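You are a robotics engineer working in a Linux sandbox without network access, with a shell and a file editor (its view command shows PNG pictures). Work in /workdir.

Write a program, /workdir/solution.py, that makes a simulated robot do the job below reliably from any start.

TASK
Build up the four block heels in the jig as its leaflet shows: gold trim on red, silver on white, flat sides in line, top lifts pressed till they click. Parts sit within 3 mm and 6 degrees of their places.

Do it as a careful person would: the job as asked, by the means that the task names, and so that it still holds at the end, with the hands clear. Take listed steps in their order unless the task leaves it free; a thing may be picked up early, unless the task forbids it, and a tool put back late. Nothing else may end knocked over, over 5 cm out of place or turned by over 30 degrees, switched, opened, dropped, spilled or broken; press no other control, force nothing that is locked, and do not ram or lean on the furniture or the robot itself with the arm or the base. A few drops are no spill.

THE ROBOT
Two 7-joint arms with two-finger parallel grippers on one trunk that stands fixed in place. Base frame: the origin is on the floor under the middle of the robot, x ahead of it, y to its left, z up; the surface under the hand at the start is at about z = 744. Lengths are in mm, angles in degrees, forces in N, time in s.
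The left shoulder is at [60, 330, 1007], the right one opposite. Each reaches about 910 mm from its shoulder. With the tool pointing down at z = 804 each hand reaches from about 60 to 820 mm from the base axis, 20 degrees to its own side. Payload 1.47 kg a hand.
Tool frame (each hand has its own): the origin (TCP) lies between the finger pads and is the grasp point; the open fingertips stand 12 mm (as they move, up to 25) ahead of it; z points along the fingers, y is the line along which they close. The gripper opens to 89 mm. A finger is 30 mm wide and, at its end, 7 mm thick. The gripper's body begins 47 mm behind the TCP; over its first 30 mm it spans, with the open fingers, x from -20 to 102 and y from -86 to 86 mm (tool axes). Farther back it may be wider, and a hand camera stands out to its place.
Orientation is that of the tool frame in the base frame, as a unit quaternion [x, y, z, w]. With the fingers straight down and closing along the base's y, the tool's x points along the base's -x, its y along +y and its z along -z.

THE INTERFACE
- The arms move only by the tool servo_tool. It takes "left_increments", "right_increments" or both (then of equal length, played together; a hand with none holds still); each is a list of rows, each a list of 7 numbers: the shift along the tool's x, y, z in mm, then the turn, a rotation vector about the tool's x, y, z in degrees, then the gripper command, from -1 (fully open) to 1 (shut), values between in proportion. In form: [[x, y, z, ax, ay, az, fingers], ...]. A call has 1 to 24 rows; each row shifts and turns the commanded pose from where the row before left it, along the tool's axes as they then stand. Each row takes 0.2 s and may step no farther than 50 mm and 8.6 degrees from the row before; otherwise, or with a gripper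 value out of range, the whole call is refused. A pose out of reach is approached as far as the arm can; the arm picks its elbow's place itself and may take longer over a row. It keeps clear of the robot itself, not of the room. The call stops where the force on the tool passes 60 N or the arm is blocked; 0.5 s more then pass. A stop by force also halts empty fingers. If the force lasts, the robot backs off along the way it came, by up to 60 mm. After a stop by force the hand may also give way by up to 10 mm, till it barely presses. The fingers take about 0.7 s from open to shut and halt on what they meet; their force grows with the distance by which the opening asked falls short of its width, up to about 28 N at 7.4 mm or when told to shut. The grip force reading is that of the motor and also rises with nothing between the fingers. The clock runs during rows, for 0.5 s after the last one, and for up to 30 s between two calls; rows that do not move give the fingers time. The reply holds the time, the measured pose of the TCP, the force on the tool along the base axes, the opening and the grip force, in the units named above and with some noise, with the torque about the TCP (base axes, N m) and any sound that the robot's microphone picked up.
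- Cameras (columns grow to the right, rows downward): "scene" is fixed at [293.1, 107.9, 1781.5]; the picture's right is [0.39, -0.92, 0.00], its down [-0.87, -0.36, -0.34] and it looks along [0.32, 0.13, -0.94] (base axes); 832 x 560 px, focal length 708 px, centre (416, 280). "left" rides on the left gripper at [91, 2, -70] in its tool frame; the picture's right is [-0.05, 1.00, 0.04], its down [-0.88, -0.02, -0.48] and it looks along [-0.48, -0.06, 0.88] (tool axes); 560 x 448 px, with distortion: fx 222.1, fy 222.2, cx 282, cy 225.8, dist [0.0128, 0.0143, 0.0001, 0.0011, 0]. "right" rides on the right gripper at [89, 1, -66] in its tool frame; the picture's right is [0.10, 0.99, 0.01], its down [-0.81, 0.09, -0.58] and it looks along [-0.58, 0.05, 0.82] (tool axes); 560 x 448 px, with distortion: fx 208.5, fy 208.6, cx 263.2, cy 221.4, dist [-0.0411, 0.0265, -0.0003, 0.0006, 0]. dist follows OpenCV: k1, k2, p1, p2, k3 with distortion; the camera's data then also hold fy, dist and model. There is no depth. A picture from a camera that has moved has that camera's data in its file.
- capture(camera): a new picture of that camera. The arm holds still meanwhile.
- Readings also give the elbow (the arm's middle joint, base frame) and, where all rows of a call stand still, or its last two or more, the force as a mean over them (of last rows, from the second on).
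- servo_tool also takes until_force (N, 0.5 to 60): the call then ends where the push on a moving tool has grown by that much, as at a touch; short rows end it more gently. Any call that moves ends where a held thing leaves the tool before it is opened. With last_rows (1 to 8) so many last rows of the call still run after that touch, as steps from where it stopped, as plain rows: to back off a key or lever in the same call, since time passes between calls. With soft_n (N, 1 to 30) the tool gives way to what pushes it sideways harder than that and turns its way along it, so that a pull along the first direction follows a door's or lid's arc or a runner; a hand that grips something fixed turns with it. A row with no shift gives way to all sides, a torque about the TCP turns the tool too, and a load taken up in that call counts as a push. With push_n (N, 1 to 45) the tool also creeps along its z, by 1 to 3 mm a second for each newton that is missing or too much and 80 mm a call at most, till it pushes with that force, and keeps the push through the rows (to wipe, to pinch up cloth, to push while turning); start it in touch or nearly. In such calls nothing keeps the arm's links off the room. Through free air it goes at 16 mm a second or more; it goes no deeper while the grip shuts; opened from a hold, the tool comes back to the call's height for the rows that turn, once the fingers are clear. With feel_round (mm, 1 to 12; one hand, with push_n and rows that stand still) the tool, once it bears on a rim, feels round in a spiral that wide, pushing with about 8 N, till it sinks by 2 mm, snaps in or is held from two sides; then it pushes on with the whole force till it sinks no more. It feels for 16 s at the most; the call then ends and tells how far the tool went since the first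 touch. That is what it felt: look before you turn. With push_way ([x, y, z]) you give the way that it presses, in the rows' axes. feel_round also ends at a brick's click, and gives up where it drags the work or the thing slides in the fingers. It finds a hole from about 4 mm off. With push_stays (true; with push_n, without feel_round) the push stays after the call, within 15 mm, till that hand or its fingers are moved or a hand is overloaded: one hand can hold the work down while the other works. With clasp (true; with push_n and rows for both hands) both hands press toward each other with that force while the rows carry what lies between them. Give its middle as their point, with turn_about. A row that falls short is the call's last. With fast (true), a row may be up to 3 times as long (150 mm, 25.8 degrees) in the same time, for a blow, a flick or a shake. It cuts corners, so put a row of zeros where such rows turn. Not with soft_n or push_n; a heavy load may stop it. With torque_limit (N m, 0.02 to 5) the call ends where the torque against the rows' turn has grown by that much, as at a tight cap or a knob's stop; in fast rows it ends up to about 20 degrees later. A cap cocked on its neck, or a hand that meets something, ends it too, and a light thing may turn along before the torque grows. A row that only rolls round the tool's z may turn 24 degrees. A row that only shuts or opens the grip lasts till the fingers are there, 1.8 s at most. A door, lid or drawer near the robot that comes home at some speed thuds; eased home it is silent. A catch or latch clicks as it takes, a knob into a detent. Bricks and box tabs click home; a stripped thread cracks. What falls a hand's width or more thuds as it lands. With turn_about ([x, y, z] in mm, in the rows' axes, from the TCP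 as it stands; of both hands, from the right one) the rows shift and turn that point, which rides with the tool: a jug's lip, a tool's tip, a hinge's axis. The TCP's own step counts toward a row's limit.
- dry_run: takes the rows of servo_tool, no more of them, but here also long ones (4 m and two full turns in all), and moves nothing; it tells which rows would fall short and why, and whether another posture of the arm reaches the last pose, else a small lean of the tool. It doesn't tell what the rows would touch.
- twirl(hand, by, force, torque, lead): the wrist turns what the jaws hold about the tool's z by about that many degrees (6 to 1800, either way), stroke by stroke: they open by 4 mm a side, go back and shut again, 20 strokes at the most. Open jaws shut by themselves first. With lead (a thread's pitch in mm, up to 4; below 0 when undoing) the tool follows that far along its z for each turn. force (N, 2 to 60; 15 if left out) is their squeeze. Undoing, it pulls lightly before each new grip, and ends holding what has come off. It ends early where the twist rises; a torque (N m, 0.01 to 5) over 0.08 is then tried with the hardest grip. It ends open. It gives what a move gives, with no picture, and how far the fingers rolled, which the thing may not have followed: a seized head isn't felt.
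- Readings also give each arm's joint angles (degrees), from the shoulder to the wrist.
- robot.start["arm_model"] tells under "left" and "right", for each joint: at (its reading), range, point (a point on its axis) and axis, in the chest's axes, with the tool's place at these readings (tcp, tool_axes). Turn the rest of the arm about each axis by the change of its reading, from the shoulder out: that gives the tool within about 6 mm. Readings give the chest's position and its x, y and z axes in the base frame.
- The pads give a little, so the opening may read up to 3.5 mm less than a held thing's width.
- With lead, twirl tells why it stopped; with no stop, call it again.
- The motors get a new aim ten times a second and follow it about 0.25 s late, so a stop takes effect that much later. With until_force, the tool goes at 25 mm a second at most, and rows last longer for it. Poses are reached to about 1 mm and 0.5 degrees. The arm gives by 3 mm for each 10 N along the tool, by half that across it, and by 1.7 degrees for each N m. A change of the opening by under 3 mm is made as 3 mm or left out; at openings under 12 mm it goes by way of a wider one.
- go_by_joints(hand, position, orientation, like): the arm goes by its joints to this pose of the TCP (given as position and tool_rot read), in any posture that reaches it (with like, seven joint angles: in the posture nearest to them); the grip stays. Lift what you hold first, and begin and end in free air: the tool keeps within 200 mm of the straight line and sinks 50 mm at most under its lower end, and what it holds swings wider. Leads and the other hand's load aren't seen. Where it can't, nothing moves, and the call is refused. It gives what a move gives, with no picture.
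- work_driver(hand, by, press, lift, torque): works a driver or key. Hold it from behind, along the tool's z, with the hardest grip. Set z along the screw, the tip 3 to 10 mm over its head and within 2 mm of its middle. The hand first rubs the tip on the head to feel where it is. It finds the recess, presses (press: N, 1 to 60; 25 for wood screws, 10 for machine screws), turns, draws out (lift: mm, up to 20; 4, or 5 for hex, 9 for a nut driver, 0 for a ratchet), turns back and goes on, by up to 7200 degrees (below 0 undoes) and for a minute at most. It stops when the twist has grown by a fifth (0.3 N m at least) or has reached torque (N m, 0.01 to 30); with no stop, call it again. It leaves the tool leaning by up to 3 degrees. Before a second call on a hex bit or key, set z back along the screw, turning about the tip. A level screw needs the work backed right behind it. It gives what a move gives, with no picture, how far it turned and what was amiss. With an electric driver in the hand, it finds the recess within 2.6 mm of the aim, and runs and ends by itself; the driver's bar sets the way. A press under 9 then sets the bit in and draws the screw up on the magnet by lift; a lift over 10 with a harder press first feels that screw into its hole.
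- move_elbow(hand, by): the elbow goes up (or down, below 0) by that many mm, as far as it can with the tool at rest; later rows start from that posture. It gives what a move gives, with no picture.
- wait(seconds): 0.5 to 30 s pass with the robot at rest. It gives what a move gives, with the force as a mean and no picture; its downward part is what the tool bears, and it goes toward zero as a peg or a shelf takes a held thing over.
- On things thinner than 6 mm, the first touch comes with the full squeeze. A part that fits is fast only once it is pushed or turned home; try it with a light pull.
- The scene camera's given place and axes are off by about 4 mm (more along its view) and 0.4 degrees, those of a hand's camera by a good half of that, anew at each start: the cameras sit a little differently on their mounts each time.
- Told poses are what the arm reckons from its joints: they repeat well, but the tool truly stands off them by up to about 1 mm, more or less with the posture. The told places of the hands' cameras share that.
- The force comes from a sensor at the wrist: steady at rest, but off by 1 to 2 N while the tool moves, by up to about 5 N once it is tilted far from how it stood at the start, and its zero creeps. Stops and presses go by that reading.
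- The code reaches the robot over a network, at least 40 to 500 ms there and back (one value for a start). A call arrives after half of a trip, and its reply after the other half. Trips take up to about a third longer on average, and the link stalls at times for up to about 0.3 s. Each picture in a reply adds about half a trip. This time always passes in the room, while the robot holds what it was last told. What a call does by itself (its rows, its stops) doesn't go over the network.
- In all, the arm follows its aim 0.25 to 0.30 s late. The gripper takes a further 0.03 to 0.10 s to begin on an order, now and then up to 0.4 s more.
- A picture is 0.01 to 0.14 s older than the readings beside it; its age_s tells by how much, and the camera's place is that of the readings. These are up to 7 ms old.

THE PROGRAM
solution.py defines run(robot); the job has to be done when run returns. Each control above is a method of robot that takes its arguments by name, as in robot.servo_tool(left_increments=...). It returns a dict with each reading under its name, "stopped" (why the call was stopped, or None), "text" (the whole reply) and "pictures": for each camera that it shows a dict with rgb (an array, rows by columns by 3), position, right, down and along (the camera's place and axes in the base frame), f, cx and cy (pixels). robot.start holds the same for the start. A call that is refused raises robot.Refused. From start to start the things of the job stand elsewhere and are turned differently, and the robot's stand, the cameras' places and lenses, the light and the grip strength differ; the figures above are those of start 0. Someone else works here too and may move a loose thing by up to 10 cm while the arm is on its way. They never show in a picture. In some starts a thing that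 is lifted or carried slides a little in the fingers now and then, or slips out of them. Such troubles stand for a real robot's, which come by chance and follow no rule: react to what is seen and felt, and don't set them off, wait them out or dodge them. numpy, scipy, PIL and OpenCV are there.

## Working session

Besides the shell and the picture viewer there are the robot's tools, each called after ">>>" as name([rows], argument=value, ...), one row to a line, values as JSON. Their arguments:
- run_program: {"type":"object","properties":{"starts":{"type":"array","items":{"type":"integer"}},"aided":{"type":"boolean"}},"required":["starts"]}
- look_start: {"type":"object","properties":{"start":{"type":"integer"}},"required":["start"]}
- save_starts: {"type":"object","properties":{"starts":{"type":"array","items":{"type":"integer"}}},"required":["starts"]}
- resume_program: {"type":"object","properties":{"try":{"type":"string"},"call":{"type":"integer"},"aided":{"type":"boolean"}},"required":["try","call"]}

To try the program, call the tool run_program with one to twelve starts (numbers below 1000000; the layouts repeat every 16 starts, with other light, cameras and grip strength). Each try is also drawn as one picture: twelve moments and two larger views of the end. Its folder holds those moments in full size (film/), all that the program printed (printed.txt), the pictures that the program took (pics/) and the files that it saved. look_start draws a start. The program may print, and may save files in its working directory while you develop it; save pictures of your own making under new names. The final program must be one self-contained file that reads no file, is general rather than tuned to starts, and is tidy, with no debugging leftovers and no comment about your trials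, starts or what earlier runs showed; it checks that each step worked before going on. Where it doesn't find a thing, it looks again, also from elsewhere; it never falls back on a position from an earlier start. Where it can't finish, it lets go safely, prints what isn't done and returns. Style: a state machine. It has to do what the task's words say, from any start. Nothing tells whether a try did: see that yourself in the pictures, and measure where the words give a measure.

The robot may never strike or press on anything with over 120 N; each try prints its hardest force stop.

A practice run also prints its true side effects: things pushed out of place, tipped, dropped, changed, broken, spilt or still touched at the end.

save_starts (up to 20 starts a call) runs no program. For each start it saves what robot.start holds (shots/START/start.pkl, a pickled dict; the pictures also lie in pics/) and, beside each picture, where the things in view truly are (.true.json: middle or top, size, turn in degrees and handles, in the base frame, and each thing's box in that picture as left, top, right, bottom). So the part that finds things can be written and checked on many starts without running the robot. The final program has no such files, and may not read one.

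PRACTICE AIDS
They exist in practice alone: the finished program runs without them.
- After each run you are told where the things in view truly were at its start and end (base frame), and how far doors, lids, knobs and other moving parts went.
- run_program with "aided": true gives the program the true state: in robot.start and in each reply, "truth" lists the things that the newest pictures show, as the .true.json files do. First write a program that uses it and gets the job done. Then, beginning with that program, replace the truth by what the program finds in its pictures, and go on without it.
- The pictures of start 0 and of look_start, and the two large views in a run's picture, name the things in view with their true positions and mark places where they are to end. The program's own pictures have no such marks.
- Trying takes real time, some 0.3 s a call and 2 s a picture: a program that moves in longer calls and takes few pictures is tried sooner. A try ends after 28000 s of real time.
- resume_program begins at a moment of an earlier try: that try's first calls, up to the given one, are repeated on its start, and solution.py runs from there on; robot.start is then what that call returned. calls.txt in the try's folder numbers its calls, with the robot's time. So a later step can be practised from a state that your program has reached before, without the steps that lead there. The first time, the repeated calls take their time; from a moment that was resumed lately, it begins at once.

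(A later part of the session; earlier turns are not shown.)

```bash
cd /workdir && ls && cat build.sh && wc -l src/* && cat dev/twistheel.py
```

```text
__pycache__
build.sh
dev
dv.py
ed.py
ld.py
lg.sh
mont.py
ov.py
pics
r.py
rel.py
runs
shots
sm.py
solution.py
src
src_019
src_023
src_026
src_032
src_034
src_038
src_039
start0
t.py
up.py
v
#!/bin/sh
# dev build; "./build.sh final" gives the clean program
cd /workdir
if [ "$1" = final ]; then cat src/*.py | grep -v "^ *note(" > solution.py; else cat src/*.py dev/log.py dev/devjob.py $1 > solution.py; fi
python3 -c "import solution"
   100 src/00_head.py
   163 src/10_view.py
    50 src/15_hand.py
   109 src/20_shape.py
   100 src/25_parts.py
   118 src/30_fit.py
   118 src/35_plan.py
   401 src/37_bench.py
   219 src/40_arm.py
   259 src/50_grasp.py
    95 src/60_move.py
   501 src/70_job.py
  2233 total


_co,_cl=Job.carry_over,Job.check_line
def carry_over(s):
    r=_co(s)
    if s.step.kind=='heel' and (s.step.nest+int(s.bench.jig.place[0]))%2: s.plan.goal=s.plan.goal@turn(Z*4.8*(-1)**int(s.bench.jig.place[1]+s.step.nest//2))
    return r
def check_line(s):
    FITS['heel'].twist=6 if s.step.kind=='heel' else 3
    return _cl(s)
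Job.carry_over,Job.check_line=carry_over,check_line
```

```bash
cd /workdir && cat src/70_job.py
```

```text
# ------------------------------------------------------------------ the job

@dataclasses.dataclass
class Fit:
    """How a kind of part goes in.

    Its seat lies so high over the jig's plate.  At mouth over the seat it meets its
    counterpart, and at release over the seat it is let go.  It is lowered aside of its
    seat, toward the nests' open side, and in the end pressed with so many newtons, at a spot
    so far from its middle.  It is straightened if it is out of line by more than twist.
    """

    seat: float
    mouth: float
    release: float = 0.0
    aside: float = 0.0
    press: float = 0.0
    spot: float = 0.0
    twist: float = 180.0


FITS = {"heel": Fit(0, 8, aside=1.5, twist=3),
        "keeper": Fit(0, PIN_HEIGHT, release=13, press=8, spot=-6),
        "tube": Fit(TUBE_TOP - TUBE_LENGTH, TUBE_LENGTH + HEEL_HEIGHT - TUBE_TOP, release=12),
        "trim": Fit(HEEL_HEIGHT, TUBE_TOP - HEEL_HEIGHT, spot=14.5, twist=2.5),
        "lift": Fit(HEEL_HEIGHT + TRIM_HEIGHT, LIFT_PIN - 1, release=3, press=50, twist=2.5)}
SURVEY_SHIFTS = (0, 0), (70, 90), (-30, -90), (45, -40)
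MOST_TROUBLES = 10


class Step:
    """One part's place in the leaflet's order."""

    def __init__(self, kind, nest):
        self.kind, self.nest, self.fit = kind, nest, FITS[kind]
        self.part, self.plan, self.pressed, self.done = None, None, False, False
        self.troubles = self.moves = self.straightenings = self.clicks_before = 0
        self.survey_shifts, self.failed = itertools.cycle(SURVEY_SHIFTS), []

    def __str__(self):
        return self.kind if self.kind == "keeper" else f"{self.kind} {self.nest + 1}"

    @property
    def snapped(self):
        return self.pressed and self.kind == "lift"


class Job:
    """The state machine: each state is a method that returns the next state."""

    def __init__(self, robot):
        self.robot, self.bench = robot, Bench()
        self.hands = Hands(robot, self.bench)
        self.steps = [Step(kind, nest) for kind in FITS for nest in range(COUNTS[kind])]
        self.step, self.arm, self.views = self.steps[0], self.hands.arms[0], []
        self.origin = self.lost_at = self.crooked = None
        self.tries = 0

    def run(self):
        state = self.survey
        while state:
            try:
                state = state()
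            except (Trouble, self.robot.Refused) as trouble:
                print(f"{self.step}: {trouble}")
                self.step.troubles += 1
                state = self.recover if self.step.troubles < MOST_TROUBLES + 2 else self.finish
        undone = [str(step) for step in self.steps if not step.done]
        print("Not done: " + ", ".join(undone) if undone else "All four heels are built up.")

    # What the states share.

    @property
    def part(self):
        return self.step.part

    @property
    def plan(self):
        return self.step.plan

    def step_of(self, kind):
        """The step that puts a kind of part on the stack at hand."""
        return next(step for step in self.steps if (step.kind, step.nest) == (kind, self.step.nest))

    def seat(self):
        bench = self.bench
        if self.step.kind == "keeper":
            return bench.jig.pose @ shift(PIN_X * bench.scale)
        return bench.nest(self.step.nest) @ shift(z=self.step.fit.seat * bench.scale)

    def planner(self):
        return Planner(self.bench, self.hands.arms, self.part, self.seat(), self.step.failed)

    def loose_parts(self):
        """The known parts that would do for this step, the one at hand first."""
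        label = self.bench.labels[self.step.nest]
        colour = {"heel": label, "trim": TRIM_FOR[label]}.get(self.step.kind)
        built_in = [step.part for step in self.steps if step.done]
        parts = [part for part in self.bench.all_of(self.step.kind)
                 if part.colour == colour and part not in built_in]
        return sorted(parts, key=lambda part: (part is not self.part, -part.place[1]))

    def see_held(self, view, carried):
        """Bring the part's pose in the fingers up to date; on its way it may have slid down."""
        arm, part = self.arm, self.part
        pose = view.tool @ arm.hold
        if carried and part.kind != "tube":
            slid = [shift(z=-depth) @ pose for depth in np.arange(0, 14, 0.5)]
            scores = [edge_scores(view, part.shape, lower, offsets_within(0.5, 0.5)).max()
                      + 0.1 * (lower is slid[0]) for lower in slid]
            pose = slid[np.argmax(scores)]
        leeway = 1.5, 1, 0.3 if carried else 0.03, 0.5, 3, 0.01 if part.kind == "tube" else 4
        axes = turn(Z * bearing(np.cross(view.tool[:3, 1], Z)))
        pose, share = refit([view], part.shape, pose, leeway, axes=axes)
        note("held", part, pose, share, view)
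        if share > 0.45:
            part.pose, arm.hold = pose, inverse(view.tool) @ pose
        return share > 0.45 or part.kind == "tube"

    def see_keeper(self):
        """Bring the keeper's pose up to date, with both of its ends in the picture."""
        arm, part = self.arm, self.part
        spin = wrap(2 * (bearing(part.pose[:3, 1]) + 90 - arm.azimuth(part.place))) / 2
        if not self.bench.see_again(part, [self.hands.look(arm, part.place, 160, spin)]):
            raise Trouble("the part is not where it was")

    def see_trim(self, trim):
        """Look at the flat side of the plate under the lift; tells whether it is seen."""
        arm, seat, bench = self.arm, self.seat(), self.bench
        trim.pose = moved_to(seat, self.part.place - Z * TRIM_HEIGHT * bench.scale)
        spin = np.clip(wrap(yaw_of(seat) + 180 - arm.azimuth(trim.place)), -165, 165)
        views = (self.hands.look(arm, carry(seat, (beyond, 0, 5)), 65, spin, lean)
                 for beyond, lean in ((50, 20), (10, 0)))
        return any(bench.see_flat_side(trim, view) for view in views)

    def see_heel(self, heel):
        """Look straight down between the heel and the keeper; tells whether its foot is seen."""
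        heel.pose = self.bench.nest(self.step.nest)
        slit = carry(heel.pose, (-HEEL_FOOT, 0, 5))
        inward = unit((self.arm.shoulder - slit) * (1, 1, 0))
        view = self.hands.look(self.arm, slit + 67 * inward, 75, lean=8)
        return self.bench.see_flat_side(heel, view)

    def parts_to_check(self):
        """The parts that this step may have turned, each with how far it may be out of line."""
        step, trim, heel = self.step, self.step_of("trim"), self.step_of("heel")
        whole_stack = step.kind == "lift" and not step.pressed
        if whole_stack and self.see_trim(trim.part):
            yield trim.part, trim.fit.twist
        yield step.part, step.fit.twist + 1.5 * step.snapped
        if whole_stack and self.see_heel(heel.part):
            yield heel.part, heel.fit.twist + 0.7

    def let_go(self, step):
        """Open the fingers from a step's grasp without a jerk, and rise."""
        arm = self.arm
        arm.ease()
        arm.open_to(step.plan.grasp.width + 8)
        self.part.pose, arm.hold = self.plan.goal, None
        arm.nudge(Z * (50 if step.kind in ("heel", "keeper") else 35), stride=10)

    def touch(self, ways, relief, depth):
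        """Lower shut fingers at the easiest of some poses till they touch; returns that pose."""
        self.arm, tool = min(ways, key=lambda way: strain(*way, [0], relief, 0)
                             + 2 * (way[0] is not self.arm))
        self.hands.go(self.arm, shift(z=45) @ tool)
        self.arm.open_to(0)
        self.arm.sink_to(tool[2, 3] - depth, 3)
        return tool

    def inspect(self, point):
        """Look at a spot from three sides for the part that is missing."""
        bench, kind, arm = self.bench, self.step.kind, self.hands.nearest(point)
        point = np.append(point[:2], bench.level)
        distance = {"tube": 110, "keeper": 190}.get(kind, 150)
        views = [self.hands.look(arm, point, distance, spin) for spin in (-100, 0, 100)]
        note("lost", views, point)
        bench.find(kind, views, [*bench.odd_spots(views, point, 80), point])
        if not bench.lacks(kind):
            self.step.part = bench.all_of(kind)[-1]

    # The states.

    def survey(self):
        """Look over the bench and find the jig."""
        self.views = self.hands.survey(next(self.step.survey_shifts))
        self.bench.find_jig(self.views)
        self.bench.calibrate(self.views, [arm.mount_error for arm in self.hands.arms])
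        self.bench.carve(self.views)
        return self.measure_jig

    def measure_jig(self):
        """Look at the jig closely with both hands."""
        bench = self.bench
        for arm in reversed(self.hands.arms):
            point = min((place_of(bench.nest(k)) for k in (0.5, 2.5)),
                        key=lambda point: norm(point - arm.shoulder))
            self.views += [self.hands.look(arm, point, 125, spin, lean)
                           for spin, lean in ((-100, 0), (0, 30), (0, 0), (100, 0))]
        bench.calibrate(self.views, [arm.mount_error for arm in self.hands.arms])
        return self.touch_jig

    def touch_jig(self):
        """Feel in an empty nest how high the jig's plate lies."""
        bench = self.bench
        ways = [(arm, bench.nest(k) @ pinch((-4, 0, 0), yaw, 0, 0))
                for arm in self.hands.arms for k in range(4) for yaw in range(0, 360, 90)]
        tool = self.touch(ways, bench.relief(without=bench.jig), 9)
        height = place_of(self.arm.pose - tool)[2]
        self.arm.nudge(Z * 45)
        if abs(height) > 7:
            raise Trouble("the jig is not where it was seen")
        note("plate", height)
        bench.jig.pose = shift(z=height) @ bench.jig.pose
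        bench.calibrate(self.views, [arm.mount_error for arm in self.hands.arms], 0.01)
        return self.find_parts

    def find_parts(self):
        """Find the nests' labels, the racks and the parts in the pictures taken so far."""
        bench = self.bench
        bench.read_labels(self.views)
        bench.carve(self.views)
        for kind in COUNTS:
            bench.find(kind, self.views)
        bench.usual_oddities = bench.oddities(self.views)
        self.views, self.lost_at = [], bench.jig.place
        return self.choose

    def choose(self):
        """Take up the leaflet's next step, and plan its part's next move."""
        waiting = [step for step in self.steps if not step.done]
        if not waiting or max(waiting[0].troubles, waiting[0].moves / 2) >= MOST_TROUBLES:
            return self.finish
        self.step = step = waiting[0]
        step.plan, step.moves = None, step.moves + 1
        if not self.loose_parts():
            return self.sweep
        for part in self.loose_parts():
            step.part = part
            step.plan = self.planner().best()
            if self.plan:
                self.arm = self.plan.arm
                return self.approach
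        if self.step.kind == "keeper":
            return self.shove
        raise Trouble("no hand can get at the part")

    def shove(self):
        """Swing the keeper off the jig's edge, so that a finger fits between them."""
        way = self.planner().shove()
        if not way:
            raise Trouble("no hand can get at the part")
        self.arm, (start, *stops) = way
        self.see_keeper()
        self.hands.go(self.arm, shift(z=60) @ start)
        self.arm.open_to(0)
        if not self.arm.close_in(start, (20, 0)):
            raise Trouble("the fingers met something")
        for stop in stops:
            self.arm.slide(stop, 3, until_force=8)
        self.arm.nudge(3 * unit(place_of(start - stops[0])))
        self.arm.nudge(Z * 60, stride=10)
        return self.search

    def approach(self):
        """Bring the open fingers round the part, looking at it on the way."""
        arm, part, grasp = self.arm, self.part, self.plan.grasp
        self.step.failed.append(part.pose @ grasp.tool)
        if part.kind == "keeper":
            self.see_keeper()
        self.hands.go(arm, shift(z=60) @ part.pose @ grasp.tool)
        arm.open_to(grasp.opening)
        for reach, heights in ((6, [28]), (3, [14, 5, 0])):
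            if not self.bench.see_again(part, [arm.picture()], reach):
                raise Trouble("the part is not where it was")
            tool = part.pose @ grasp.tool
            if not arm.close_in(tool, heights) and place_of(arm.pose - tool)[2] > 2.5:
                raise Trouble("the fingers met something")
        if grasp.on_floor:
            arm.sink_to(tool[2, 3] - 6, 1)
            arm.nudge(Z * (0.6 + tip_reach(grasp.width) - tip_reach(grasp.opening)))
        return self.grip

    def grip(self):
        """Shut the fingers, see how the part sits in them, and lift it."""
        arm, part, grasp = self.arm, self.part, self.plan.grasp
        arm.open_to(0)
        least = LEAST_HOLD if grasp.good_for < SEATING else max(grasp.width - 4.5, LEAST_HOLD)
        if not least < arm.gap < grasp.opening - 2:
            arm.open_to(grasp.opening)
            raise Trouble("the fingers did not get the part")
        self.origin, self.tries = part.pose, 0
        arm.hold = inverse(arm.pose) @ part.pose
        arm.hold[1, 3] = inverse(grasp.tool)[1, 3]
        self.see_held(arm.picture(), carried=False)
        if arm.nudge(Z * 60, stride=8)["stopped"] or not arm.holding:
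            raise Trouble("the part did not come along")
        self.step.failed.pop()
        return self.carry_over if self.plan.final else self.put_down

    def put_down(self):
        """Set the part down on the mat."""
        arm, part, plan = self.arm, self.part, self.plan
        tool = plan.goal @ plan.grasp.tool
        self.hands.go(arm, shift(z=45) @ tool, part)
        arm.sink_to(tool[2, 3] - 6, 3)
        arm.open_to(plan.grasp.opening)
        part.pose, arm.hold = plan.goal, None
        arm.nudge(-20 * tool[:3, 2], stride=5)
        arm.nudge(Z * 45, stride=12)
        steady = plan.grasp.good_for > CARRYING and tilt_of(self.origin) < 60
        if steady and self.bench.see_again(part, [arm.picture()]):
            return self.choose
        return self.search

    def carry_over(self):
        """Bring the part over its seat, and see both of them in one picture."""
        arm, part, plan, bench = self.arm, self.part, self.plan, self.bench
        self.tries += 1
        over = self.step.fit.mouth + (50 if part.kind in ("heel", "keeper") else 30)
        self.hands.go(arm, shift(z=over) @ plan.goal @ inverse(arm.hold), part)
        if part.kind in ("heel", "keeper", "tube"):
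            arm.nudge(-Z * 12)
        view = arm.picture()
        if not arm.holding or not self.see_held(view, carried=True):
            raise Trouble("the part has slipped")
        if part.kind in ("heel", "keeper"):
            bench.see_again(bench.jig, [view], 3, [0])
        seat, nest = self.seat(), bench.nest(self.step.nest)
        if part.kind == "tube":
            seat[:2, 3] = dark_spot(view, carry(nest, Z * HEEL_HEIGHT * bench.scale),
                                    HEEL_BORE * bench.scale)[0][:2]
        elif part.kind in ("trim", "lift"):
            mouth = bench.tube_mouth(view, carry(nest, Z * TUBE_TOP * bench.scale))
            seat[:2, 3] = seat[:2, 3] if mouth is None else mouth[:2]
        note("spot", place_of(seat - self.seat())[:2])
        plan.goal = seat @ turn(Z * 30 * round((yaw_of(plan.goal) - yaw_of(seat)) / 30))
        return self.insert

    def insert(self):
        """Lower the part into its seat, feeling round for the way in where it meets a rim."""
        arm, goal, fit, scale = self.arm, self.plan.goal, self.step.fit, self.bench.scale
        tool = goal @ inverse(arm.hold)
        lowest = tool[2, 3] + (fit.release * scale or -3)
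        entered = tool[2, 3] + scale * (0.6 * fit.release + 0.4 * fit.mouth)
        self.step.clicks_before = self.hands.clicks
        entry = shift(*-fit.aside * goal[:3, 0]) @ tool
        if arm.close_in(entry, fit.mouth * scale + np.array([9, 6, 3])):
            arm.slide(moved_to(entry, (*entry[:2, 3], lowest)), 1.5, until_force=4)
        note("left", arm.pose[2, 3] - tool[2, 3])
        if arm.pose[2, 3] > entered and arm.holding:
            if self.step.kind == "lift" and self.tries != 2:
                arm.tap_round(entered)
            else:
                arm.feel_round(1 + 2 * self.tries, 6)
            arm.sink_to(lowest)
            note("felt", place_of(arm.pose - tool))
        if arm.pose[2, 3] > entered or norm(place_of(arm.pose - tool)[:2]) > 7 or not arm.holding:
            raise Trouble("it did not go in")
        if fit.aside:
            arm.slide(moved_to(tool, (*tool[:2, 3], arm.pose[2, 3] + 0.3)), 0.7, until_force=3)
        return self.release

    def release(self):
        """Let the seated part go."""
        self.let_go(self.step)
        return self.check

    def check(self):
        """See that the part sits in its place; in doubt, from three sides."""
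        step, part, bench = self.step, self.part, self.bench
        views, expected = [self.arm.picture()], part.pose
        if not bench.see_again(part, views, 2) or norm(place_of(part.pose - expected)) > 2:
            part.pose = expected
            views += [self.hands.look(self.arm, part.place, 90, spin) for spin in (-70, 70)]
            if not bench.see_again(part, views, 3, range(0, 360, 8)) and not step.pressed:
                raise Trouble("it is not in its place")
        return self.check_line

    def check_line(self):
        """See that the flat sides are in line; a lift may have turned the parts under it."""
        step = self.step
        for thing, limit in self.parts_to_check():
            error = inverse(self.seat()) @ thing.pose
            note("error", thing.kind, place_of(error), yaw_of(error))
            turned = abs(yaw_of(error)) > limit + step.straightenings / 5
            shifted = thing.kind == "heel" and norm(place_of(error)[:2]) > 1.8
            if (turned or shifted) and step.straightenings < 8:
                self.crooked = thing
                return self.straighten
        if (step.fit.press or step.troubles) and not step.pressed:
            return self.press
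        step.done, self.bench.doubts = True, []
        return self.choose

    def straighten(self):
        """Take hold of a seated part again and turn it in line; a lift is then pressed anew."""
        step, part, nest = self.step, self.crooked, self.bench.nest(self.step.nest)
        note("! straighten", part.kind, round(yaw_of(inverse(nest) @ part.pose), 1))
        holder, hover = (self.step_of("heel"), 55) if part.kind == "heel" else (step, 40)
        self.arm = arm = holder.plan.arm
        rise = 0 if step.snapped else {"heel": 0, "trim": 1.5, "lift": 2.5}[part.kind]
        step.straightenings, step.pressed = step.straightenings + 1, False
        tool = part.pose @ holder.plan.grasp.tool
        self.hands.go(arm, shift(z=hover) @ tool)
        arm.open_to(holder.plan.grasp.width + 10)
        if not arm.close_in(tool, (hover - 22, 6, 0.5)):
            raise Trouble("the fingers met something")
        arm.open_to(0)
        arm.nudge(Z * rise)
        goal = nest if part.kind == "heel" else moved_to(nest, part.place)
        arm.slide(goal @ inverse(part.pose) @ arm.aim, 1, until_force=5)
        self.plan.goal, part.pose = goal @ inverse(part.pose) @ self.part.pose, goal
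        self.let_go(holder)
        return self.check

    def press(self):
        """Feel that the part is down; press the keeper home, and a lift till it clicks."""
        step, part, bench = self.step, self.part, self.bench
        top = part.pose @ shift(step.fit.spot, 0, HEIGHTS[part.kind] * bench.scale)
        if part.kind == "keeper":
            top = self.seat() @ inverse(part.pose) @ top
        yaws = (90, -90) if step.fit.spot else range(0, 360, 30)
        ways = [(arm, top @ pinch((0, 0, 0), yaw, 0, 0)) for arm in self.hands.arms for yaw in yaws]
        tool = self.touch(ways, bench.relief(without=part), 5)
        arm = self.arm
        if step.fit.press and abs(place_of(arm.pose - tool)[2]) < 4.5:
            arm.press(step.fit.press * (0.6 if self.hands.clicks > step.clicks_before else 1))
        left = place_of(arm.pose - tool)[2]
        note("left", left)
        arm.nudge(Z * 45)
        arm.open_to(50)
        clicked = self.hands.clicks > step.clicks_before
        step.pressed = clicked and left > -4.5 if part.kind == "lift" else abs(left) < 2.5
        if not step.pressed:
            raise Trouble("it does not go home")
        return self.check

    def recover(self):
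        """Back off after a trouble, and decide how to go on."""
        arm, part, plan = self.arm, self.part, self.plan
        if not self.bench.labels:
            return self.survey if self.step.troubles < len(SURVEY_SHIFTS) else self.finish
        arm.ease()
        carried = arm.hold is not None
        if carried:
            part.pose = arm.pose @ arm.hold
        if arm.pose[2, 3] < self.bench.level + 130:
            arm.nudge(Z * 45, stride=5)
        if arm.holding and plan.final and self.tries < 3:
            return self.carry_over
        if arm.holding:
            part.pose, plan.final = self.origin, False
            plan.goal = self.planner().resting_place(arm, plan.grasp)
            return self.put_down
        arm.hold = None
        if carried and plan.final and norm(place_of(part.pose - plan.goal)[:2]) < 8:
            part.pose = plan.goal
            arm.open_to(50)
            return self.check
        return self.search if self.step.troubles < MOST_TROUBLES else self.finish

    def search(self):
        """Look for the step's part round where it was last; what cannot be had may be no part."""
        if self.part:
            self.bench.things.remove(self.part)
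            self.lost_at, self.step.part = self.part.place, None
            self.bench.doubts.append(self.lost_at)
            self.inspect(self.lost_at)
        return self.choose if self.part else self.sweep

    def sweep(self):
        """Look for a missing part over the whole bench, and closely where something is odd."""
        bench, kind = self.bench, self.step.kind
        views = self.hands.survey(next(self.step.survey_shifts))
        bench.find("tube rack", views)
        bench.find(kind, views)
        for spot in bench.odd_spots(views, self.lost_at, 400):
            if bench.lacks(kind):
                with contextlib.suppress(Trouble):
                    self.inspect(spot)
        if not self.loose_parts():
            bench.doubts.clear()
            raise Trouble("the part is not in sight")
        return self.choose

    def finish(self):
        """Let go of whatever is still held, and bring the hands clear."""
        if self.arm.holding:
            self.arm.sink_to(self.bench.level, 5)
            self.arm.open_to(self.plan.grasp.opening)
            self.arm.nudge(Z * 60, stride=12)
        for arm in self.hands.arms:
            with contextlib.suppress(Trouble):
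                self.hands.park(arm)


def run(robot):
    Job(robot).run()
```

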